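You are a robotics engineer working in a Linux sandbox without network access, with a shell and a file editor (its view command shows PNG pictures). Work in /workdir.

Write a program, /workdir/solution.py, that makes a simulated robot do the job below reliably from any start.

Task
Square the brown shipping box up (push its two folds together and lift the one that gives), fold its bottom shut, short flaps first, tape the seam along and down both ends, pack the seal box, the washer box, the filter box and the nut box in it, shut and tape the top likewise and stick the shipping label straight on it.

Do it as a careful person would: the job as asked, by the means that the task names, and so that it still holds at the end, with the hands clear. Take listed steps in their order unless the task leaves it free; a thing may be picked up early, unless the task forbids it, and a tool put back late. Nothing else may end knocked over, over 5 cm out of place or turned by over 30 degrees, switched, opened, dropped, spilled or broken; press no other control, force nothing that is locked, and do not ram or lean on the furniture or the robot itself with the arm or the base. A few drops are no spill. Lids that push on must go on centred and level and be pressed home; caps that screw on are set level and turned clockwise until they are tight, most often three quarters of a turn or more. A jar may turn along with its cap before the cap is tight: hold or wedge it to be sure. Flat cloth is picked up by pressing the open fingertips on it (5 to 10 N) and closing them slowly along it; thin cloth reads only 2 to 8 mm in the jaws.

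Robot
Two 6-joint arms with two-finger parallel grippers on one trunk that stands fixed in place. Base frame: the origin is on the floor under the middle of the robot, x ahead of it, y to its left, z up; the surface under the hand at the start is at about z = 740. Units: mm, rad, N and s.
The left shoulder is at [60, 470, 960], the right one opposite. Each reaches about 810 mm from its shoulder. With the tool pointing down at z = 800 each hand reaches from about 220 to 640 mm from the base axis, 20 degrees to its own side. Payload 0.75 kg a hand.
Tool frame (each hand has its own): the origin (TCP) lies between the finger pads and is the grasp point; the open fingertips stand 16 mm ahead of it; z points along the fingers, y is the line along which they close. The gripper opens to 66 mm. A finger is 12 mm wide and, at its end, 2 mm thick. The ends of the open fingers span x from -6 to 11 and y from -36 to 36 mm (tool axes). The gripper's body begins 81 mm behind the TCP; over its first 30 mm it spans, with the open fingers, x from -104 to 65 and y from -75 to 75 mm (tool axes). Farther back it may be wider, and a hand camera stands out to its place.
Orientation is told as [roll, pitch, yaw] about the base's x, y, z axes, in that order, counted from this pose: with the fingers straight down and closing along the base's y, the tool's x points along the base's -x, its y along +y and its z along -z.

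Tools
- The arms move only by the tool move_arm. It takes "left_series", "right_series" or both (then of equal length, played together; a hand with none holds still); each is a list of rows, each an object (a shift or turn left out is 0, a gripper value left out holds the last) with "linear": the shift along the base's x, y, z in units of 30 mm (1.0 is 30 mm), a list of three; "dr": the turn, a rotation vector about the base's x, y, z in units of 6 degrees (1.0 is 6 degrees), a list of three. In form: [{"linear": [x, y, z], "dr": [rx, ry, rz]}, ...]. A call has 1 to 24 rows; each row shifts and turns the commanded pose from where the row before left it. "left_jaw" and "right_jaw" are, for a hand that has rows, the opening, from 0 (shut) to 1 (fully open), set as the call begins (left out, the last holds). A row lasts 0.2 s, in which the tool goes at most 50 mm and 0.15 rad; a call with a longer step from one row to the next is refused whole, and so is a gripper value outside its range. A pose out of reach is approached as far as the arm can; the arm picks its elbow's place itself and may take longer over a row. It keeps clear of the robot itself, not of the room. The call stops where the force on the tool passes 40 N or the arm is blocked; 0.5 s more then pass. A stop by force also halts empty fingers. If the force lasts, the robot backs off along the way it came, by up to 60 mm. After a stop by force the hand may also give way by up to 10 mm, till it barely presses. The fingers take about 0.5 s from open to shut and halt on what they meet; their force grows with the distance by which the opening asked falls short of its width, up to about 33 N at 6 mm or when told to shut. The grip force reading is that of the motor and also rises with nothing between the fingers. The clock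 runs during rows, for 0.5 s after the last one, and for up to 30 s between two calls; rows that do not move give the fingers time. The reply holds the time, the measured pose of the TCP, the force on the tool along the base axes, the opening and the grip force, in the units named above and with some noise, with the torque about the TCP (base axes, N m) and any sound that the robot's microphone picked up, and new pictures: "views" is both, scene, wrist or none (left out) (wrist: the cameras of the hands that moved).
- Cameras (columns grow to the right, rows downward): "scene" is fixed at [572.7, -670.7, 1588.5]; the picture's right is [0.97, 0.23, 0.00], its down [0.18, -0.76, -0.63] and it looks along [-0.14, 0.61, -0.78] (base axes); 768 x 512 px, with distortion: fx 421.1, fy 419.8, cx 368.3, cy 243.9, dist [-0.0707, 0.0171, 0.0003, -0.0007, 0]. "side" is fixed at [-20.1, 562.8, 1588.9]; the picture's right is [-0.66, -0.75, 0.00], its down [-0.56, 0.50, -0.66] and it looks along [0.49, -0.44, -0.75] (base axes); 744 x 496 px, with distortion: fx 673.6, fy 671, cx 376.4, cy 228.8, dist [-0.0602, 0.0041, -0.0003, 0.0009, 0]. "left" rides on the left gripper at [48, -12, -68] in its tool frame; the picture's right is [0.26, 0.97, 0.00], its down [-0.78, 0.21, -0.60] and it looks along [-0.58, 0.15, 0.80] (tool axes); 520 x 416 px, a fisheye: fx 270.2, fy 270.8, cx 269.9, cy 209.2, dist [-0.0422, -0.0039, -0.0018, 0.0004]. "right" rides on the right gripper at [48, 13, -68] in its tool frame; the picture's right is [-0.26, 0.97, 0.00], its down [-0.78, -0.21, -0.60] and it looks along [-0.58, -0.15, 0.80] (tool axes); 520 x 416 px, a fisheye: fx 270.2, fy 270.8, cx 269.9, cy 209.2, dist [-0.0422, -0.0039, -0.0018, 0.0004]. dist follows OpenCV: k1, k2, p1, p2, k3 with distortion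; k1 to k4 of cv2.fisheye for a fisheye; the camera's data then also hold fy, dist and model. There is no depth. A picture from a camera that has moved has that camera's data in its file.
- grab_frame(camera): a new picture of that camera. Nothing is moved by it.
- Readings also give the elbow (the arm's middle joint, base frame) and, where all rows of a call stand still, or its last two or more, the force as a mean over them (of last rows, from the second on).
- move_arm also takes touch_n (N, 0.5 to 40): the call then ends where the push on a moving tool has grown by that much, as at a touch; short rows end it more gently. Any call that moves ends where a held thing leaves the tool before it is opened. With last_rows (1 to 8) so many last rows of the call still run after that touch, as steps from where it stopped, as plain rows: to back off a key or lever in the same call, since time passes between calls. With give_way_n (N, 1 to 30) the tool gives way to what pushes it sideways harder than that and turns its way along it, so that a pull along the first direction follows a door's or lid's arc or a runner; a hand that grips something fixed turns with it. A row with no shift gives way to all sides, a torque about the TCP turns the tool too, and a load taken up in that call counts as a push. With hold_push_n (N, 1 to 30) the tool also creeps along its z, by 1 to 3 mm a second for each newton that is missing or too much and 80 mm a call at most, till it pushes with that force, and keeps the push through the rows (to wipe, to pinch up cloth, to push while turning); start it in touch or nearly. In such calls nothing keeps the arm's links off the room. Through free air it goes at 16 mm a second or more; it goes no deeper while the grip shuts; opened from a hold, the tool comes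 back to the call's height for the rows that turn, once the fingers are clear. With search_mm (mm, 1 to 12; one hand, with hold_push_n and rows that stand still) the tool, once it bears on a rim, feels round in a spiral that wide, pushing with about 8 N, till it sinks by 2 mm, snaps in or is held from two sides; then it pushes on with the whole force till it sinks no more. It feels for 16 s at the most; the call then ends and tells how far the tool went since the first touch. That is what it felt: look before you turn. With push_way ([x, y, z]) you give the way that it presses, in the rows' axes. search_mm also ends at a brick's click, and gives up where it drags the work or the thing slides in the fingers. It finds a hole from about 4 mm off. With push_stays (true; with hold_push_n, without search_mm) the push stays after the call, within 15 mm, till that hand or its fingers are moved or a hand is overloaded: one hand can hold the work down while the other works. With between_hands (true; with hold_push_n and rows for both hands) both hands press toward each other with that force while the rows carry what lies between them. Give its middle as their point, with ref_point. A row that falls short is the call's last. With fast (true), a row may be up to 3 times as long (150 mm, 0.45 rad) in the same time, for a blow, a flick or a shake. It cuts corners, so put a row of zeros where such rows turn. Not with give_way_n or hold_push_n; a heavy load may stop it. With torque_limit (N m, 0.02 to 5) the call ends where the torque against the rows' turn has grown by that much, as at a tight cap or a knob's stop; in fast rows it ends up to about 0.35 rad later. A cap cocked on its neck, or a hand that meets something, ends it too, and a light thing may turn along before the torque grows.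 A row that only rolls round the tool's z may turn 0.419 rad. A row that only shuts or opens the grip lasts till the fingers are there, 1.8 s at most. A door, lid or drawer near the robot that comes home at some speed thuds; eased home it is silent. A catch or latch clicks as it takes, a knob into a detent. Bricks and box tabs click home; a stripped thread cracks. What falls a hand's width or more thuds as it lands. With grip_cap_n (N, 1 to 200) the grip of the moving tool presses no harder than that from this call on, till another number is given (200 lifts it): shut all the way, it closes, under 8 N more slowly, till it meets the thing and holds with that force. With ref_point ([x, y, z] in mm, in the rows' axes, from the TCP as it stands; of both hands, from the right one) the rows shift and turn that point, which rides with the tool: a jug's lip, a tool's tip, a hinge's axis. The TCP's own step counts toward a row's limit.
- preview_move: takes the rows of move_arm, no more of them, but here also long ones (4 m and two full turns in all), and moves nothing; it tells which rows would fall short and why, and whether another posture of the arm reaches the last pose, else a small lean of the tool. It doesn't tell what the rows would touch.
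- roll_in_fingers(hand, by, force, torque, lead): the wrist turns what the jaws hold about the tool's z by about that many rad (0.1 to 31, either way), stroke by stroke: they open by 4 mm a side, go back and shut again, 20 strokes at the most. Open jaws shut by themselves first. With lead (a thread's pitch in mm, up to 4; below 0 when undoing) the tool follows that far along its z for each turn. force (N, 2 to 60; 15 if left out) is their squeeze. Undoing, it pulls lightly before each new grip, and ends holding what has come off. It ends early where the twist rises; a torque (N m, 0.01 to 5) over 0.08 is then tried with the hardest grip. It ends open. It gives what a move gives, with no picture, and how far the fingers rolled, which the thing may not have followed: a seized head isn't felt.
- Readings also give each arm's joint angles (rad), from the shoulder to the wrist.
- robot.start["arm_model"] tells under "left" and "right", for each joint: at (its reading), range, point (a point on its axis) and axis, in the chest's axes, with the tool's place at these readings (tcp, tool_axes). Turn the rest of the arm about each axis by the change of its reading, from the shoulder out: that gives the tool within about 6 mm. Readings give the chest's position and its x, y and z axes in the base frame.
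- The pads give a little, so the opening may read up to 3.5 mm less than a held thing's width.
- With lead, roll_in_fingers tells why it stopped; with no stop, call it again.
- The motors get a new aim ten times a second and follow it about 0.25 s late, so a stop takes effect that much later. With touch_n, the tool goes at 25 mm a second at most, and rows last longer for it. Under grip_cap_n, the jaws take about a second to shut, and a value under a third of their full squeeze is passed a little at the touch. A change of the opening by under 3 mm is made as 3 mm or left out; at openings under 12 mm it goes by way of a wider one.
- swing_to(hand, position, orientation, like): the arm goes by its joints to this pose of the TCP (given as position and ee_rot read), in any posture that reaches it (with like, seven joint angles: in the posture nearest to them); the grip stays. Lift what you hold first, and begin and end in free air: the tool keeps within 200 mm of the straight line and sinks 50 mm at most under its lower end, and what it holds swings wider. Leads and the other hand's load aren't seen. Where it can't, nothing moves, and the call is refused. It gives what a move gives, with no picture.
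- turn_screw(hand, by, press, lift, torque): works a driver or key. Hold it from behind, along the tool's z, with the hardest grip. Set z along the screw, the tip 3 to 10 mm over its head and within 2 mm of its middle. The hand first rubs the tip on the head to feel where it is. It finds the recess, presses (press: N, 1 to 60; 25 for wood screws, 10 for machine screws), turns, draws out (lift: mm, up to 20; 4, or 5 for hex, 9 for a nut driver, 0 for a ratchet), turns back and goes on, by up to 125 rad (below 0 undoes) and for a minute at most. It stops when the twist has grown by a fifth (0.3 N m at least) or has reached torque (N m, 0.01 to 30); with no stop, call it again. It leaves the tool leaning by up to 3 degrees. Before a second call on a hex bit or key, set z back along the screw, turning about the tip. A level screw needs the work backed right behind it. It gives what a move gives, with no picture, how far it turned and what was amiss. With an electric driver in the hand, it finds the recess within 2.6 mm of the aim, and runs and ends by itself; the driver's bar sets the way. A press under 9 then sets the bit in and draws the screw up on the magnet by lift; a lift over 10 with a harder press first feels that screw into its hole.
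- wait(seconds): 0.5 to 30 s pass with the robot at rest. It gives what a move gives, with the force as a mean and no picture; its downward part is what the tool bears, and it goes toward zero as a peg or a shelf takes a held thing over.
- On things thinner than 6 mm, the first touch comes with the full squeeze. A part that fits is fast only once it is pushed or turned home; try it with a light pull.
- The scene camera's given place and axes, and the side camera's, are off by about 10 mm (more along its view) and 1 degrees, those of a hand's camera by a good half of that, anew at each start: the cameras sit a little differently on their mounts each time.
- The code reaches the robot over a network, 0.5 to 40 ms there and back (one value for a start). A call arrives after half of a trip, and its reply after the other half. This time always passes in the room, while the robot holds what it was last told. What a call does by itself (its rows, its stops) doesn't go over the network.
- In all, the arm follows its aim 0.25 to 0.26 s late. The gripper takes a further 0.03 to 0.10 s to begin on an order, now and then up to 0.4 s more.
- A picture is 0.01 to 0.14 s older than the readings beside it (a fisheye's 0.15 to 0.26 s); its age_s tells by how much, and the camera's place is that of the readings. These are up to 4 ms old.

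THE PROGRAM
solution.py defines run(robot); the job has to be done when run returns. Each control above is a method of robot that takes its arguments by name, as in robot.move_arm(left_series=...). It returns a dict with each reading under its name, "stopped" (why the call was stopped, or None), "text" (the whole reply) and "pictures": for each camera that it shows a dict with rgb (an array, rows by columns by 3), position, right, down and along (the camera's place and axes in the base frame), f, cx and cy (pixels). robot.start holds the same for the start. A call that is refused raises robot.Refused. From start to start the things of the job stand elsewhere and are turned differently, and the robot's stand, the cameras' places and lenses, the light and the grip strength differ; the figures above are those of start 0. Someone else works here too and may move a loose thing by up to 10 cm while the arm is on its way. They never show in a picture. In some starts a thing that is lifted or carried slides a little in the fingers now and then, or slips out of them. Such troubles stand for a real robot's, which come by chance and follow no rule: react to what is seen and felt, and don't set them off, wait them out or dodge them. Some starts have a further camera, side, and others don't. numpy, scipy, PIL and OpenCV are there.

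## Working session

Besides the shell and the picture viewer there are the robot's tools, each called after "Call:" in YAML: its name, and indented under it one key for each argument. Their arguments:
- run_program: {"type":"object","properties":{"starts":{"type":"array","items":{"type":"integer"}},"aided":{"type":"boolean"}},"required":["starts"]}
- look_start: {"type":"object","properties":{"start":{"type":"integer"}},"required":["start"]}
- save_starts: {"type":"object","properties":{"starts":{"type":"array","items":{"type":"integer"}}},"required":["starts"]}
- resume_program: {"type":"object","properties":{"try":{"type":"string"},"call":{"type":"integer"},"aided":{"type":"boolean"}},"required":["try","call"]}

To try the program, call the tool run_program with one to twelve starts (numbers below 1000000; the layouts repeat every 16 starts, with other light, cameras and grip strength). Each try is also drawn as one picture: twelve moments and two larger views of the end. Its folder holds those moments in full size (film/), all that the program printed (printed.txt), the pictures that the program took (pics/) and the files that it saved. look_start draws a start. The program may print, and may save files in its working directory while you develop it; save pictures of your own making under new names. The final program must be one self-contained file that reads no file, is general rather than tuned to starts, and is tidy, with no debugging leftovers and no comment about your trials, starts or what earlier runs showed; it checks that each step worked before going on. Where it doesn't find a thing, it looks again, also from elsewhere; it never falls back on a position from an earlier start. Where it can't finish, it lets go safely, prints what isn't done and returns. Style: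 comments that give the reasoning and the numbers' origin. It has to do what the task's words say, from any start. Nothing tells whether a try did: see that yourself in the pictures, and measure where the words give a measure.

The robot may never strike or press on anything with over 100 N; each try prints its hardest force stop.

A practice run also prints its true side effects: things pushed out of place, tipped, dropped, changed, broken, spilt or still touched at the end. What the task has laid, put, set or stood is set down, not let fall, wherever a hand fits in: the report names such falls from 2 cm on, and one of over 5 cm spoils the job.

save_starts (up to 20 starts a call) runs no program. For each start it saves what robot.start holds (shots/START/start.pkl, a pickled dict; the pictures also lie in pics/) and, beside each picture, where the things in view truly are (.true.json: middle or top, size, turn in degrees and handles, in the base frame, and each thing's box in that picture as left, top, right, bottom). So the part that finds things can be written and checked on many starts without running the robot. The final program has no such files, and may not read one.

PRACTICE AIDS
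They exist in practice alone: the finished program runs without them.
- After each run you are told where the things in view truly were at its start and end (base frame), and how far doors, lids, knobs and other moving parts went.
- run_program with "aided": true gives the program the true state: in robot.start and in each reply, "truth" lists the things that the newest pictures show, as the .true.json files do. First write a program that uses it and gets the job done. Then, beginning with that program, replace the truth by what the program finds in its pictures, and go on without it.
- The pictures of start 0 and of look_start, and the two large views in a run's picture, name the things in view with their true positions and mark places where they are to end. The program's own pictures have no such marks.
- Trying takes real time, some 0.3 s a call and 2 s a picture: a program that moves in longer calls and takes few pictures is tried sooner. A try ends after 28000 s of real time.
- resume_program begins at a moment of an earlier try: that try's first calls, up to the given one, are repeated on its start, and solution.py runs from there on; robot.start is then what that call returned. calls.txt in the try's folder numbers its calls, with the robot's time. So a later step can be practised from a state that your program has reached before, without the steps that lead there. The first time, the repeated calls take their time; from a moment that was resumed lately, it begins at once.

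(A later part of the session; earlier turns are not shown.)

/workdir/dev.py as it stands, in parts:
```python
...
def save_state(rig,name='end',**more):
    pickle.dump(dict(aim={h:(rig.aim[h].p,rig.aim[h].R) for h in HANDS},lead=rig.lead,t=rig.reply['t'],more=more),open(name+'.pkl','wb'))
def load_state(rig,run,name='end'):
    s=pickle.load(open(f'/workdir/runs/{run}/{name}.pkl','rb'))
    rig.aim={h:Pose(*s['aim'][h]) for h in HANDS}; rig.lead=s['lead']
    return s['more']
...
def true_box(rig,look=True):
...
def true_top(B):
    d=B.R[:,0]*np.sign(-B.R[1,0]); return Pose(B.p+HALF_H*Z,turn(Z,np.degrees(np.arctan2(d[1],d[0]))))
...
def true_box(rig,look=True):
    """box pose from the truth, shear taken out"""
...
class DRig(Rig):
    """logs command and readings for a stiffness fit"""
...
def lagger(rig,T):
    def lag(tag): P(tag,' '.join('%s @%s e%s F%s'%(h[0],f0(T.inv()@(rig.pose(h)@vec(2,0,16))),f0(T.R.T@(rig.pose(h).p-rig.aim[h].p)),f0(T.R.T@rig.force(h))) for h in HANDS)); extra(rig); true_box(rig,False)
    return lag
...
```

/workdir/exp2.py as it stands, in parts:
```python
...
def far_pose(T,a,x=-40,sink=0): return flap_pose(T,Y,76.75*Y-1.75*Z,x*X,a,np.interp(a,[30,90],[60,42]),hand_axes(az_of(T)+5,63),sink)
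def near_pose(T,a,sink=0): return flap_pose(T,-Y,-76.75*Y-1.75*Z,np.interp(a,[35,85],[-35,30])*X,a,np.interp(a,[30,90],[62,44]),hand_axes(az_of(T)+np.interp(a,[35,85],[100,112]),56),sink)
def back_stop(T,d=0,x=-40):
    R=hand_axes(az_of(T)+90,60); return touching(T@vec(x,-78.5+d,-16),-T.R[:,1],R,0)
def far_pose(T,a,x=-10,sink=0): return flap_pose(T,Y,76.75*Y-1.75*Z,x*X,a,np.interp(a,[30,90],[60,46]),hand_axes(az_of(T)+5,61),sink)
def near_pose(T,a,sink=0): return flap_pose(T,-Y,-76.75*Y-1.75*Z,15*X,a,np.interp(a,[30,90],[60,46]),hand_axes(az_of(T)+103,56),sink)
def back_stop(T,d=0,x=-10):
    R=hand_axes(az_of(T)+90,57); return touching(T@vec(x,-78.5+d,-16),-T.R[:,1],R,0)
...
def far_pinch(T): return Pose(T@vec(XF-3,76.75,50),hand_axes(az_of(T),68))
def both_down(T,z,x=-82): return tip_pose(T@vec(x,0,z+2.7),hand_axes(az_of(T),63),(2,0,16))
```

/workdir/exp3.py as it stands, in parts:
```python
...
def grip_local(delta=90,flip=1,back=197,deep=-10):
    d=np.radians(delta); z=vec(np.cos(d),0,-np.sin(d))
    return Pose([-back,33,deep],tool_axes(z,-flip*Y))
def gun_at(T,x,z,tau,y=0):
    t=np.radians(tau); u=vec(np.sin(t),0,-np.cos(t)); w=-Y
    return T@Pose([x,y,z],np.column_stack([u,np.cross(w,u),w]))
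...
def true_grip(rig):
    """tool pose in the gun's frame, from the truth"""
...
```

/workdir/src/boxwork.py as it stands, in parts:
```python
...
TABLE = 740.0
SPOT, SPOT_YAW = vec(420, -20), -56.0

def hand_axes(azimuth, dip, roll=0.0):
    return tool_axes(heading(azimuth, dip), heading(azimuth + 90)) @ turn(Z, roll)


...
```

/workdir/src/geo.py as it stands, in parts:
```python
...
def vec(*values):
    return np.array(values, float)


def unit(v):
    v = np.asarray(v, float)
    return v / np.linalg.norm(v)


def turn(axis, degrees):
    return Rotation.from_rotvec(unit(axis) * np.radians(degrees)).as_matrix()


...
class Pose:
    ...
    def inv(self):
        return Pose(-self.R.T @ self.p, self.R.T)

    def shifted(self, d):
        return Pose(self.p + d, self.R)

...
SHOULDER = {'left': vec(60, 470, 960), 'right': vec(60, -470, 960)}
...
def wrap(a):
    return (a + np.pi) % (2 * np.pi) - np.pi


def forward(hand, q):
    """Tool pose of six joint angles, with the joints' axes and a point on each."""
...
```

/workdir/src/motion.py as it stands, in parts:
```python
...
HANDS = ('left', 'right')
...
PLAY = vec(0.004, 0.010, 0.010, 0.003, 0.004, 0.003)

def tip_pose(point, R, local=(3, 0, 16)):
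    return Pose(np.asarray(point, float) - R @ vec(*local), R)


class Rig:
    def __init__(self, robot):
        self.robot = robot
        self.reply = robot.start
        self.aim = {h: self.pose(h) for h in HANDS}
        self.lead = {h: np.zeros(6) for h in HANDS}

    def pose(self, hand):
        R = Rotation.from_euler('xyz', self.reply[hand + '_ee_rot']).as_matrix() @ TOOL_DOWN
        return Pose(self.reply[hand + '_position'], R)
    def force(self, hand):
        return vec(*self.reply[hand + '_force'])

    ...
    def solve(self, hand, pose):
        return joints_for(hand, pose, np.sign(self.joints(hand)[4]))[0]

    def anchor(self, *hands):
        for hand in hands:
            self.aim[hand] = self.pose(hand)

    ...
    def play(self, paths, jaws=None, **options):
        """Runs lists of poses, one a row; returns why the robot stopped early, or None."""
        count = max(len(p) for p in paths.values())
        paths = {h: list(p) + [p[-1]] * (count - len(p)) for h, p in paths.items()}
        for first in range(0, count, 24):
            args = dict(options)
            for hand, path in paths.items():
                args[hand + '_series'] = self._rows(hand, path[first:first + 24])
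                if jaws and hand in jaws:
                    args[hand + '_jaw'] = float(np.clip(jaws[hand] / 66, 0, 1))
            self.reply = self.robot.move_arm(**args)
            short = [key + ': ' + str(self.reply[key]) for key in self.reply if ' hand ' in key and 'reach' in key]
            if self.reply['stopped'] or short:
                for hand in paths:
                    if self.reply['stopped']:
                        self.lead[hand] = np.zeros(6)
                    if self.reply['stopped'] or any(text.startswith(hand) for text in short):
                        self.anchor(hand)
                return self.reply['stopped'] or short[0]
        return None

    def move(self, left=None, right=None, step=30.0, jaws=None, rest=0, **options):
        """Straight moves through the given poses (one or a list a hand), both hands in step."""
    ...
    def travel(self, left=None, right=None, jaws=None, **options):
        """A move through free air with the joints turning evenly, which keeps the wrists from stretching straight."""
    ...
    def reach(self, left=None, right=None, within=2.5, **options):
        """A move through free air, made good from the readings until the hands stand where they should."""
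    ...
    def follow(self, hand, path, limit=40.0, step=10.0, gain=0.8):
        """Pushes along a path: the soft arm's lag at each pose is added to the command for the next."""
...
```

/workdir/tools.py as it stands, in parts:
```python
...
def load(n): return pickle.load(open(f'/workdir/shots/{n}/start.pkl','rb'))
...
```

```bash
cd /workdir; python3 - <<'EOF'
import re
s=open('src/motion.py').read()
s=s.replace('''

def tip_pose(''','''# The joints' stiffness (N m/rad), from how far each gives under a known load.
STIFFNESS = vec(80, 80, 80, 30, 30, 10)
TIP = vec(2, 0, 16)


def tip_pose(''',1)
s=s.replace('''        self.lead = {h: np.zeros(6) for h in HANDS}

    def pose''','''        self.lead = {h: np.zeros(6) for h in HANDS}
        self.heard = ''

    def pose''',1)
s=s.replace('''    def anchor(self''','''    def loaded(self, hand, pose, *loads):
        """What to command for the soft arm to stand at `pose` while it exerts (force, point of the tool) pairs."""
        q = self.solve(hand, pose)
        at, axes, points = forward(hand, q)
        torque = sum(np.cross(axes, at @ point - points) @ force / 1000 for force, point in loads)
        bent = forward(hand, q + torque / STIFFNESS)[0]
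        return Pose(pose.p + bent.p - at.p, bent.R)

    def anchor(self''',1)
s=s.replace('''            self.reply = self.robot.move_arm(**args)
''','''            self.reply = self.robot.move_arm(**args)
            self.heard += str(self.reply.get('heard', ''))
''',1)
open('src/motion.py','w').write(s)
s=open('src/boxwork.py').read()
s=s.replace("vec(420, -20), -56.0","vec(395, -28), -32.0")
open('src/boxwork.py','w').write(s)
EOF
cat > solution.py <<'EOF'
import sys
sys.path.insert(0,'/workdir')
from exp3 import *
def run(robot):
    rig=DRig(robot); load_state(rig,'029_start4','short')
    B=true_box(rig); T=true_top(B)
    rig.move(**{h:rig.aim[h].shifted(25*Z) for h in HANDS},jaws={'left':40,'right':0})
    T2=Pose([*SPOT,T.p[2]],turn(Z,SPOT_YAW))
    rig.travel(left=far_pinch(T).shifted(70*Z),right=near_pose(T2,-18).shifted(vec(-20,-40,80)))
    rig.reach(left=far_pinch(T))
    rig.move(jaws={'left':0},rest=3); true_box(rig,False)
    rig.reach(left=far_pinch(T2).shifted(2*Z),step=10); true_box(rig,False)
    rig.move(jaws={'left':30},rest=2); rig.reach(left=far_pinch(T2)); 
    B=true_box(rig); T=true_top(B); lag=lagger(rig,T); W=T.R[:,1]
    rig.reach(left=far_pinch(T),right=near_pose(T,-15))
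    rig.move(jaws={'left':0},rest=3); lag('pinched')
    hold=rig.pose('left'); a=-8; shift=0
    for k in range(16):
        to=min(90,a+14); ff=9*min(1,max(0,to)/15)*np.cos(np.radians(to))
        rig.move(right=near_pose(T,to,sink=np.interp(to,[0,20,90],[0,5,12])).shifted(shift*W),left=rig.loaded('left',hold,(-ff*W,vec(0,0,0))),step=8)
        shift=(rig.pose('left').p-hold.p)@W
        tip=T.inv()@(rig.pose('right')@vec(2,0,16)); a=np.degrees(np.arctan2(tip[1]-shift+76.75,tip[2]+1.75)+np.arcsin(6/np.hypot(tip[1]-shift+76.75,tip[2]+1.75)))
        lag('to %.0f a %.0f shift %.0f'%(to,a,shift))
        if to==90: break
    rig.reply=robot.wait(seconds=3); lag('held')
    rig.move(right=[near_pose(T,a).shifted(shift*W) for a in (70,45,20)],step=15)
    rig.move(jaws={'left':30},rest=2); rig.anchor(*HANDS)
    rig.move(left=rig.aim['left'].shifted(60*Z),right=back_stop(T,-25).shifted(40*Z),jaws={'right':60})
    B=true_box(rig,False); T=true_top(B); lag=lagger(rig,T)
    rig.move(left=far_pose(T,-20).shifted(45*Z),jaws={'left':0})
    rig.reach(left=far_pose(T,-18),right=back_stop(T,-15)); lag('start')
    rig.move(right=back_stop(T,3),step=6); lag('backed')
    rig.follow('left',[far_pose(T,a) for a in (0,8,16,24,34)]); lag('far')
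    rig.follow('left',[far_pose(T,a) for a in (46,58,70,82,90,90)]); lag('far')
    rig.reply=robot.wait(seconds=3)
    rig.move(left=[far_pose(T,a) for a in (75,55,35,15)],step=15); lag('back')
    rig.move(left=both_down(T,90),right=back_stop(T,-50).shifted(60*Z),jaws={'left':66})
    B=true_box(rig); T=true_top(B); lag=lagger(rig,T)
    save_state(rig,'broken')
    rig.reach(left=both_down(T,58)); lag('over')
    for z,f in ((25,6),(0,12),(0,18)):
        rig.move(left=rig.loaded('left',both_down(T,z),(-f*Z,TIP)),step=6); lag(z)
    save_state(rig,'held')
    B=true_box(rig); T=true_top(B)
    K=Pose([551.5,-365.5,775]); G=grip_local(52,1,190,-3)
    rig.move(right=rig.aim['right'].shifted(vec(0,-60,40)),jaws={'right':50})
    rig.travel(right=(K@G).shifted(80*Z))
    rig.reach(right=(K@G).shifted(40*Z)); rig.reach(right=K@G,step=10)
    rig.move(jaws={'right':0},rest=4); robot.grab_frame(camera='scene'); rig.reply=robot.wait(seconds=0.5); true_grip(rig)
    rig.travel(right=[(K@G).shifted(110*Z),gun_at(T,190,50,0)@G]); st(rig,'staged',['right'])
    for c in ('scene','side','left','right'): robot.grab_frame(camera=c)
    rig.reply=robot.wait(seconds=0.5); G=true_grip(rig)
    rig.anchor('right'); rig.reach(right=gun_at(T,145,-55,0)@G); st(rig,'near',['right']); G=true_grip(rig)
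    save_state(rig,'ready',T=(T.p,T.R),K=(K.p,K.R))
EOF
```

```text
(no output)
```

Call:
resume_program:
  try: "029_start4"
  call: 104
  aided: true

```text
start 4: the program ran to its end; ended at 349 s after 75 calls; force stops 2, the hardest at 43 N; side effects: ct gun is still touched; ct carton back bottom is still touched; ct carton front bottom is still touched; picture: runs/045_start4/film.png
truly, at the start (base frame, mm): brown shipping box middle [410.0, 50.0, 742.0], turned -90.0 degrees; seal box middle [631.0, 421.0, 764.0], turned 150.0 degrees; brown shipping box inside top [365.0, 50.0, 818.0], turned -90.0 degrees; washer box middle [579.0, 336.0, 766.0], turned 145.0 degrees; filter box middle [521.0, 489.0, 763.0], turned 147.0 degrees; nut box middle [468.0, 405.0, 765.0], turned 151.0 degrees; shipping label middle [450.0, -450.0, 821.0], turned -90.0 degrees; brown shipping box back bottom flap middle [321.0, -100.0, 751.0], turned to 0.0 degrees (shut 90.0, open 0.0); brown shipping box back wall middle [410.0, -100.0, 751.0], turned to 178.0 degrees (shut 90.0, open 0.0); brown shipping box front bottom flap middle [321.0, 50.0, 742.0], turned to 0.0 degrees (shut 90.0, open 0.0); brown shipping box left bottom flap middle [325.0, 85.0, 748.0], turned to 0.0 degrees (shut 90.0, open 0.0); brown shipping box back top flap middle [499.0, -100.0, 751.0], turned to 0.0 degrees (shut 90.0, open 0.0); brown shipping box left wall middle [410.0, 85.0, 748.0], turned to 2.0 degrees (shut 90.0, open 0.0); brown shipping box front top flap middle [499.0, 50.0, 742.0], turned to 0.0 degrees (shut 90.0, open 0.0); brown shipping box left top flap middle [495.0, 85.0, 748.0], turned to 0.0 degrees (shut 90.0, open 0.0); red tape gun middle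 [410.0, -315.0, 775.0], turned 0.0 degrees
truly, at the end (base frame, mm): brown shipping box middle [362.0, -87.0, 866.0], turned -28.0 degrees; seal box middle [631.0, 421.0, 764.0], turned 150.0 degrees; brown shipping box inside top [399.0, -19.0, 911.0], turned -28.0 degrees; washer box middle [579.0, 336.0, 766.0], turned 145.0 degrees; filter box middle [521.0, 489.0, 763.0], turned 147.0 degrees; nut box middle [468.0, 405.0, 765.0], turned 151.0 degrees; shipping label middle [450.0, -450.0, 821.0], turned -90.0 degrees; brown shipping box left bottom flap middle [334.0, 16.0, 914.0], turned to 89.3 degrees (shut 90.0, open 0.0); red tape gun middle [570.0, -111.0, 1006.0], turned -157.0 degrees; brown shipping box left wall middle [300.0, 34.0, 866.0], turned to 90.0 degrees (shut 90.0, open 0.0); brown shipping box back bottom flap middle [417.0, 15.0, 923.0], turned to 81.0 degrees (shut 90.0, open 0.0); brown shipping box front bottom flap middle [380.0, -53.0, 921.0], turned to 84.0 degrees (shut 90.0, open 0.0); brown shipping box back wall middle [434.0, 49.0, 866.0], turned to 90.0 degrees (shut 90.0, open 0.0); brown shipping box left top flap middle [300.0, 34.0, 782.0], turned to -0.0 degrees (shut 90.0, open 0.0); brown shipping box right bottom flap middle [463.0, -54.0, 914.0], turned to 89.3 degrees (shut 90.0, open 0.0); brown shipping box right wall middle [497.0, -72.0, 866.0], turned to 90.0 degrees (shut 90.0, open 0.0)
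truly, parts that move: brown shipping box back bottom flap turns from 90 (shut) to 0 (open) degrees: 0 at the start, -2.1 to 90.3 on the way, 81 at the end; brown shipping box back wall turns from 90 (shut) to 0 (open) degrees: 178 at the start, 88.5 to 178 on the way, 90 at the end; brown shipping box front bottom flap turns from 90 (shut) to 0 (open) degrees: 0 at the start, -1.4 to 90.3 on the way, 84 at the end; brown shipping box left bottom flap turns from 90 (shut) to 0 (open) degrees: 0 at the start, 0 to 90 on the way, 89.3 at the end; brown shipping box back top flap turns from 90 (shut) to 0 (open) degrees: 0 at the start, -2.9 to 0.4 on the way, -0.8 at the end; brown shipping box left wall turns from 90 (shut) to 0 (open) degrees: 2 at the start, 2 to 91.5 on the way, 90 at the end; brown shipping box front top flap turns from 90 (shut) to 0 (open) degrees: 0 at the start, -0.7 to 4.1 on the way, 2 at the end; brown shipping box left top flap turns from 90 (shut) to 0 (open) degrees: 0 at the start, 0 to 0 on the way, -0 at the end
```

```bash
cd /workdir; ./last | sed 's/H \[[^]]*\]//'; ./states
```

```text
== 045_start4  (179 calls)
   truebox [415.5 -23.4 866.3] az 121.5  sh 90 bb=-1 fb=-1 lb=85 rb=84
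   truebox [415.9 -21.1 866.6] az 121.4  sh 89 bb=-1 fb=-1 lb=85 rb=84
   truebox [392.2 -22.6 867.9] az 148.1  sh 87 fb=-1 lb=85 rb=84
   truebox [391.8 -21.6 866.3] az 148.3  sh 87 fb=-1 lb=85 rb=84
pinched l @[-19 77 36] e[0 -1 1] F[6 -2 1] r @[-21 -100 55] e[-0 0 -1] F[0 -0 2]
   truebox [394.4 -20.0 867.2] az 148.8  sh 87 bb=-1 fb=-1 lb=85 rb=84 ft=1
to 6 a 11 shift -6 l @[-16 70 41] e[5 10 4] F[0 3 -4] r @[-19 -78 59] e[1 -2 -1] F[1 -13 -2]
   truebox [394.6 -29.6 875.9] az 149.1  sh 88 bb=1 fb=9 lb=85 rb=84 ft=1
to 25 a 33 shift -12 l @[-17 65 42] e[8 25 2] F[-5 9 -5] r @[-19 -60 54] e[1 -3 -0] F[-1 -14 0]
   truebox [394.1 -30.9 871.3] az 149.3  sh 89 bb=-2 fb=33 lb=86 rb=84 ft=1
to 47 a 53 shift -11 l @[-17 65 41] e[7 16 2] F[10 -0 -1] r @[-19 -43 39] e[1 -0 5] F[-1 -12 3]
   truebox [395.1 -31.5 870.8] az 149.3  sh 89 bb=-1 fb=52 lb=88 rb=86 ft=1
to 67 a 69 shift -10 l @[-19 66 39] e[2 5 2] F[7 -2 -1] r @[-19 -33 26] e[0 3 13] F[1 3 9]
   truebox [393.8 -29.3 869.4] az 149.7  sh 90 bb=-2 fb=69 lb=88 rb=88 ft=1
to 83 a 84 shift -11 l @[-22 66 38] e[-2 -6 2] F[9 -5 -1] r @[-19 -31 10] e[1 5 12] F[1 5 9]
   truebox [391.1 -29.8 868.2] az 149.3  sh 91 bb=-2 fb=86 lb=89 rb=90 ft=2
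to 90 a 88 shift -11 l @[-23 66 37] e[-4 -11 1] F[9 -6 -1] r @[-19 -32 6] e[0 7 14] F[1 8 10]
   truebox [390.4 -30.0 867.3] az 149.4  sh 91 bb=-2 fb=90 lb=90 rb=90 ft=2
held l @[-23 66 37] e[-4 -10 1] F[5 -5 -2] r @[-20 -32 6] e[0 7 14] F[1 7 10]
   truebox [390.4 -29.8 867.1] az 149.3  sh 91 bb=-2 fb=90 lb=90 rb=90 ft=2
   truebox [396.7 -20.7 866.2] az 149.5  sh 90 bb=-1 fb=50 lb=87 rb=87
start l @[-20 98 55] e[0 0 0] F[3 -1 3] r @[-19 -98 -16] e[0 0 0] F[-1 -8 1]
   truebox [396.7 -20.7 866.2] az 149.5  sh 90 bb=-1 fb=50 lb=87 rb=87
backed l @[-21 98 54] e[-0 0 -0] F[2 -0 3] r @[-20 -81 -16] e[-0 -1 -0] F[-0 -9 0]
   truebox [398.7 -18.0 866.2] az 149.9  sh 90 bb=-1 fb=50 lb=87 rb=87
far l @[-17 50 53] e[9 20 5] F[-6 8 1] r @[-20 -82 -18] e[-0 -1 -2] F[0 -9 1]
   truebox [400.0 -19.4 867.6] az 151.6  sh 89 bb=29 fb=49 lb=87 rb=86
far l @[-21 26 5] e[8 11 12] F[6 -1 11] r @[-20 -82 -18] e[-0 -1 -2] F[1 -8 2]
   truebox [398.2 -18.8 866.2] az 151.5  sh 92 bb=90 fb=49 lb=90 rb=90 ft=1
back l @[-21 66 57] e[-1 1 -2] F[11 -6 1] r @[-21 -80 -17] e[-1 1 -1] F[0 -5 1]
   truebox [398.4 -16.8 866.3] az 151.4  sh 91 bb=51 fb=49 lb=88 rb=88 ft=1
   truebox [398.4 -16.8 866.3] az 151.4  sh 91 bb=51 fb=49 lb=88 rb=88 ft=1
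over l @[-82 -1 61] e[0 0 0] F[2 0 3] r @[-25 -135 45] e[-1 2 1] F[1 7 -0]
   truebox [398.4 -16.8 866.3] az 151.4  sh 91 bb=51 fb=49 lb=88 rb=88 ft=1
25 l @[-88 5 10] e[4 -0 13] F[3 -2 12] r @[-25 -136 44] e[-1 1 0] F[0 6 -1]
   truebox [398.4 -16.2 866.4] az 151.7  sh 90 bb=78 fb=84 lb=89 rb=89 ft=1
   STOP stopped in row 10 (left hand): the force on the tool passed its limit at 43 N (the readings are from after the stop); the commanded pose is now the measured one
0 l @[-88 1 7] e[0 0 0] F[-4 2 4] r @[-24 -136 44] e[-0 1 0] F[1 1 1]
   >> stops so far: 1, the hardest at 43 N
   >> stopped in row 10 (left hand): the force on the tool passed its limit at 43 N (the readings are from after the stop); the commanded pose is now the measured one
   truebox [396.5 -20.3 866.1] az 151.7  sh 90 bb=85 fb=87 lb=90 rb=90 bt=-3 ft=4
   STOP stopped in row 12 (left hand): the force on the tool passed its limit at 40 N (the readings are from after the stop); the commanded pose is now the measured one
0 l @[-87 3 7] e[0 0 0] F[-0 0 6] r @[-24 -136 44] e[-0 1 0] F[1 1 0]
   >> stops so far: 2, the hardest at 43 N
   >> stopped in row 12 (left hand): the force on the tool passed its limit at 40 N (the readings are from after the stop); the commanded pose is now the measured one
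   truebox [397.9 -18.0 866.4] az 151.8  sh 90 bb=85 fb=87 lb=90 rb=90 bt=-1 ft=2
   truebox [397.9 -18.1 866.4] az 151.9  sh 90 bb=85 fb=87 lb=90 rb=90 bt=-1 ft=2
   grip p [-189.2 29.7 -2.3] delta 51.5 twist 0.4 w 22.1
   STOP right hand out of reach, approached as far as the arm can: row 6 (row 6: the arm is stretched; short by 9.0 mm and 0.035 rad)
staged r t346 [604 -122 1130] e [0.0 0.0 0.0] 0.0 F [-8 -2 -5] w21.7 q5 1.38
   >> right hand out of reach, approached as far as the arm can: row 6 (row 6: the arm is stretched; short by 9.0 mm and 0.035 rad)
   >> stops so far: 2, the hardest at 43 N
   grip p [-191.9 34.5 -2.0] delta 48.6 twist -1.4 w 21.7
near r t349 [557 -102 1057] e [0.0 0.0 0.0] 0.0 F [-6 -3 -9] w21.7 q5 0.88
   >> stops so far: 2, the hardest at 43 N
   grip p [-192.4 35.2 -1.6] delta 49.1 twist -1.0 w 21.7
045_start4 broken@154 held@159 ready@179
```

```bash
cd /workdir; cat > solution.py <<'EOF'
import sys
sys.path.insert(0,'/workdir')
from exp3 import *
import motion
def run(robot):
    rig=DRig(robot); motion.PLAY[:]=0; out=[]
    for h,pt,R in (('left',vec(330,300,740),hand_axes(-30,80)),('left',vec(590,200,740),hand_axes(-27,70)),('right',vec(500,-220,740),hand_axes(35,72,40))):
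        p=tip_pose(pt,R,TIP)
        rig.travel(**{h:p.shifted(150*Z)},jaws={h:0}); rig.reach(**{h:p.shifted(20*Z)})
        rig.move(**{h:p.shifted(-30*Z)},step=5,touch_n=8); base=rig.aim[h]; rec=[]
        t=np.cross(Z,unit((pt-SHOULDER[h])*vec(1,1,0))); r=np.cross(t,Z)
        for d in [-6*Z,-12*Z,-18*Z,-14*Z,-14*Z+10*t,-14*Z+20*t,-14*Z+10*t,-14*Z,-14*Z-10*t,-14*Z-20*t,-14*Z-10*t,-14*Z,-14*Z+4*r,-14*Z+8*r,-14*Z+4*r,-14*Z,-14*Z-4*r,-14*Z-8*r,-14*Z,-8*Z,-2*Z]:
            s=rig.move(**{h:base.shifted(d)},step=5,rest=3)
            if s: break
            q=rig.solve(h,rig.pose(h)); e=wrap(q-rig.solve(h,rig.aim[h])); at,axes,pts=forward(h,q)
            tau=np.cross(axes,at@TIP-pts)@rig.force(h)/1000; rec.append(np.r_[e,tau])
            if h=='left' and pt[0]>500: P(f0([d@r,d@t,d[2]]),'moved',f1([(rig.pose(h).p-base.p)@v for v in (r,t,Z)]),'F',f1([rig.force(h)@v for v in (r,t,Z)]),'e',f0(1000*e),'tau',f1(tau))
        A=np.array(rec); P(h,len(A),['%.0f/%.2f'%(np.polyfit(A[:,j],A[:,6+j],1)[0],np.corrcoef(A[:,j],A[:,6+j])[0,1]) for j in range(6)])
        rig.move(**{h:base.shifted(150*Z)})
EOF
```

```text
(no output)
```

Call:
run_program:
  starts: [10]
  aided: true

```text
start 10: the program ran to its end; ended at 88 s after 62 calls; force stops 1, the hardest at 43 N; side effects: none; picture: runs/046_start10/film.png
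truly, at the start (base frame, mm): brown shipping box middle [427.0, 35.0, 742.0], turned -90.0 degrees; seal box middle [672.0, 292.0, 764.0], turned 104.0 degrees; brown shipping box inside top [383.0, 35.0, 818.0], turned -90.0 degrees; washer box middle [575.0, 271.0, 766.0], turned 99.0 degrees; filter box middle [644.0, 419.0, 763.0], turned 101.0 degrees; nut box middle [547.0, 398.0, 765.0], turned 105.0 degrees; shipping label middle [485.0, -515.0, 821.0], turned -88.0 degrees; brown shipping box back bottom flap middle [338.0, -115.0, 751.0], turned to 0.0 degrees (shut 90.0, open 0.0); brown shipping box right bottom flap middle [342.0, -150.0, 744.0], turned to -0.0 degrees (shut 90.0, open 0.0); brown shipping box front bottom flap middle [339.0, 35.0, 742.0], turned to 0.0 degrees (shut 90.0, open 0.0); brown shipping box left bottom flap middle [342.0, 70.0, 748.0], turned to 0.0 degrees (shut 90.0, open 0.0); brown shipping box back wall middle [427.0, -115.0, 751.0], turned to 178.0 degrees (shut 90.0, open 0.0); brown shipping box right wall middle [427.0, -150.0, 744.0], turned to 2.0 degrees (shut 90.0, open 0.0); brown shipping box left wall middle [427.0, 70.0, 748.0], turned to 2.0 degrees (shut 90.0, open 0.0); brown shipping box left top flap middle [512.0, 70.0, 748.0], turned to 0.0 degrees (shut 90.0, open 0.0); brown shipping box back top flap middle [516.0, -115.0, 751.0], turned to 0.0 degrees (shut 90.0, open 0.0)
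truly, at the end (base frame, mm): brown shipping box middle [436.0, 34.0, 742.0], turned -91.0 degrees; seal box middle [675.0, 291.0, 764.0], turned 105.0 degrees; brown shipping box inside top [391.0, 35.0, 819.0], turned -91.0 degrees; washer box middle [576.0, 271.0, 766.0], turned 99.0 degrees; filter box middle [646.0, 418.0, 763.0], turned 102.0 degrees; nut box middle [548.0, 396.0, 765.0], turned 106.0 degrees; shipping label middle [485.0, -515.0, 821.0], turned -88.0 degrees; brown shipping box right top flap middle [517.0, -152.0, 744.0], turned to 0.0 degrees (shut 90.0, open 0.0); brown shipping box right wall middle [432.0, -151.0, 744.0], turned to 2.0 degrees (shut 90.0, open 0.0); brown shipping box back top flap middle [522.0, -117.0, 751.0], turned to 0.4 degrees (shut 90.0, open 0.0); brown shipping box back wall middle [433.0, -115.0, 751.0], turned to 178.0 degrees (shut 90.0, open 0.0); red tape gun middle [440.0, -381.0, 775.0], turned 2.0 degrees; order board middle [613.0, 339.0, 743.0], turned 13.0 degrees; brown shipping box left top flap middle [522.0, 68.0, 748.0], turned to 0.0 degrees (shut 90.0, open 0.0); brown shipping box right bottom flap middle [347.0, -149.0, 744.0], turned to 0.0 degrees (shut 90.0, open 0.0); brown shipping box front top flap middle [525.0, 33.0, 742.0], turned to -0.0 degrees (shut 90.0, open 0.0)
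truly, parts that move: brown shipping box back bottom flap turns from 90 (shut) to 0 (open) degrees: 0 at the start, 0 to 0 on the way, 0 at the end; brown shipping box right bottom flap turns from 90 (shut) to 0 (open) degrees: -0 at the start, -0 to -0 on the way, 0 at the end; brown shipping box front bottom flap turns from 90 (shut) to 0 (open) degrees: 0 at the start, 0 to 0 on the way, 0 at the end; brown shipping box left bottom flap turns from 90 (shut) to 0 (open) degrees: 0 at the start, 0 to 0 on the way, 0 at the end; brown shipping box back wall turns from 90 (shut) to 0 (open) degrees: 178 at the start, 178 to 178 on the way, 178 at the end; brown shipping box right wall turns from 90 (shut) to 0 (open) degrees: 2 at the start, 2 to 2 on the way, 2 at the end; brown shipping box left wall turns from 90 (shut) to 0 (open) degrees: 2 at the start, 2 to 2 on the way, 2 at the end; brown shipping box left top flap turns from 90 (shut) to 0 (open) degrees: 0 at the start, 0 to 0 on the way, 0 at the end
solution.py:18: RankWarning: Polyfit may be poorly conditioned
  A=np.array(rec); P(h,len(A),['%.0f/%.2f'%(np.polyfit(A[:,j],A[:,6+j],1)[0],np.corrcoef(A[:,j],A[:,6+j])[0,1]) for j in range(6)])
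  c = cov(x, y, rowvar, dtype=dtype)
  c *= np.true_divide(1, fact)
  c *= np.true_divide(1, fact)
solution.py:18: RankWarning: Polyfit may be poorly conditioned
  A=np.array(rec); P(h,len(A),['%.0f/%.2f'%(np.polyfit(A[:,j],A[:,6+j],1)[0],np.corrcoef(A[:,j],A[:,6+j])[0,1]) for j in range(6)])
solution.py:18: RankWarning: Polyfit may be poorly conditioned
  A=np.array(rec); P(h,len(A),['%.0f/%.2f'%(np.polyfit(A[:,j],A[:,6+j],1)[0],np.corrcoef(A[:,j],A[:,6+j])[0,1]) for j in range(6)])
solution.py:18: RankWarning: Polyfit may be poorly conditioned
  A=np.array(rec); P(h,len(A),['%.0f/%.2f'%(np.polyfit(A[:,j],A[:,6+j],1)[0],np.corrcoef(A[:,j],A[:,6+j])[0,1]) for j in range(6)])
solution.py:18: RankWarning: Polyfit may be poorly conditioned
  A=np.array(rec); P(h,len(A),['%.0f/%.2f'%(np.polyfit(A[:,j],A[:,6+j],1)[0],np.corrcoef(A[:,j],A[:,6+j])[0,1]) for j in range(6)])
solution.py:18: RankWarning: Polyfit may be poorly conditioned
  A=np.array(rec); P(h,len(A),['%.0f/%.2f'%(np.polyfit(A[:,j],A[:,6+j],1)[0],np.corrcoef(A[:,j],A[:,6+j])[0,1]) for j in range(6)])
```

```bash
cd /workdir; ./last | cut -c1-150
```

```text
== 046_start10  (62 calls)
   STOP stopped in row 6 (left hand): the force on the tool changed by as much as was asked; the commanded pose now lies on the row's line, as far alo
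   STOP stopped in row 4 (left hand): the force on the tool passed its limit at 43 N (the readings are from after the stop); the commanded pose is now
left 1 ['166/nan', '97/nan', '213/nan', '-5/nan', '29/nan', '0/nan']
   STOP stopped in row 6 (left hand): the force on the tool changed by as much as was asked; the commanded pose now lies on the row's line, as far alo
[0 0 -6] moved [1.7 -0.0 0.4] F [0.9 0.8 2.2] e [0 -12 2 -1 -0 -1] tau [-0.5 -1.5 -1.1 -0.1 -0.4 -0.0]
[0 0 -12] moved [2.5 0.1 0.0] F [-5.2 1.1 8.8] e [0 -23 3 -3 4 1] tau [-0.7 -4.2 -1.1 -0.1 0.3 -0.0]
[0 0 -18] moved [4.6 -0.0 0.1] F [-11.4 0.0 13.3] e [0 -32 2 -1 6 -1] tau [-0.0 -5.7 -0.4 -0.0 1.2 -0.0]
[0 0 -14] moved [4.6 -0.0 0.2] F [-7.7 0.7 9.1] e [0 -24 1 -1 -1 -1] tau [-0.4 -3.9 -0.3 -0.1 0.8 -0.0]
[-0 10 -14] moved [4.7 0.3 0.2] F [-5.2 -1.5 8.4] e [16 -24 1 0 -1 5] tau [0.9 -4.0 -1.0 0.2 0.4 0.0]
[-0 20 -14] moved [4.8 0.5 0.3] F [-9.5 -4.2 9.4] e [32 -25 3 6 -1 4] tau [2.5 -3.7 0.3 0.5 1.2 0.0]
[-0 10 -14] moved [4.9 0.6 0.3] F [-4.9 -2.0 9.0] e [15 -24 0 6 -0 -3] tau [1.2 -4.4 -1.3 0.3 0.3 0.0]
[0 0 -14] moved [4.9 0.3 0.2] F [-4.4 0.5 8.5] e [-0 -24 -1 -1 0 -4] tau [-0.3 -4.2 -1.3 -0.1 0.2 -0.0]
[0 -10 -14] moved [4.9 0.0 0.2] F [-8.0 1.2 9.2] e [-16 -24 -0 -3 0 -6] tau [-0.7 -3.9 -0.2 -0.2 0.9 -0.0]
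[0 -20 -14] moved [5.0 -0.5 0.0] F [-6.6 4.1 8.0] e [-31 -24 2 -11 -2 -2] tau [-2.5 -3.5 -0.3 -0.5 0.7 -0.0]
[0 -10 -14] moved [5.1 -0.5 0.0] F [-2.9 2.0 8.2] e [-13 -23 -1 -14 0 8] tau [-1.2 -4.3 -1.7 -0.3 -0.1 -0.0]
[0 0 -14] moved [5.2 -0.3 0.1] F [-1.8 -0.9 7.8] e [2 -22 -3 -7 1 7] tau [0.5 -4.3 -2.0 0.1 -0.3 0.0]
[4 0 -14] moved [6.7 -0.1 0.2] F [-12.1 -0.5 11.5] e [1 -28 8 -5 1 4] tau [0.3 -4.4 0.4 0.1 1.5 0.0]
[8 0 -14] moved [10.3 0.1 -0.1] F [-12.3 -0.2 9.9] e [1 -30 13 -5 -4 4] tau [0.1 -3.5 1.0 0.0 1.7 0.0]
[4 0 -14] moved [10.5 0.2 0.0] F [3.6 -0.3 9.6] e [1 -19 -9 -6 1 6] tau [0.2 -6.6 -4.5 0.0 -1.5 0.0]
[0 0 -14] moved [9.3 0.0 0.1] F [12.2 -0.1 4.9] e [0 -16 -10 -2 -14 2] tau [0.1 -5.5 -6.0 0.0 -2.8 0.0]
[-4 -0 -14] moved [5.8 -0.2 0.1] F [11.6 0.2 4.6] e [1 -14 -16 -4 -8 6] tau [-0.1 -5.2 -5.7 -0.0 -2.7 -0.0]
[-8 -0 -14] moved [2.4 -0.3 0.3] F [11.5 0.0 4.3] e [1 -14 -17 -4 -9 5] tau [-0.0 -5.0 -5.6 -0.0 -2.7 0.0]
[0 0 -14] moved [3.1 -0.3 0.2] F [-12.8 0.2 10.5] e [1 -27 5 -3 3 5] tau [-0.1 -3.7 1.1 -0.0 1.7 -0.0]
[0 0 -8] moved [2.9 -0.4 0.5] F [-5.9 -0.8 3.5] e [1 -15 3 -3 -4 5] tau [0.5 -0.9 0.9 0.1 0.9 0.0]
[0 0 -2] moved [1.6 -0.4 0.4] F [3.9 -1.0 0.7] e [2 -4 2 -5 -8 7] tau [0.6 -1.2 -1.6 0.1 -0.8 0.0]
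left 21 ['76/0.94', '80/0.39', '282/0.93', '32/0.71', '199/0.68', '0/0.27']
   STOP stopped in row 5 (right hand): the force on the tool changed by as much as was asked; the commanded pose now lies on the row's line, as far al
right 21 ['79/0.96', '156/0.70', '229/0.94', '21/0.32', '182/0.57', '1/0.68']
```

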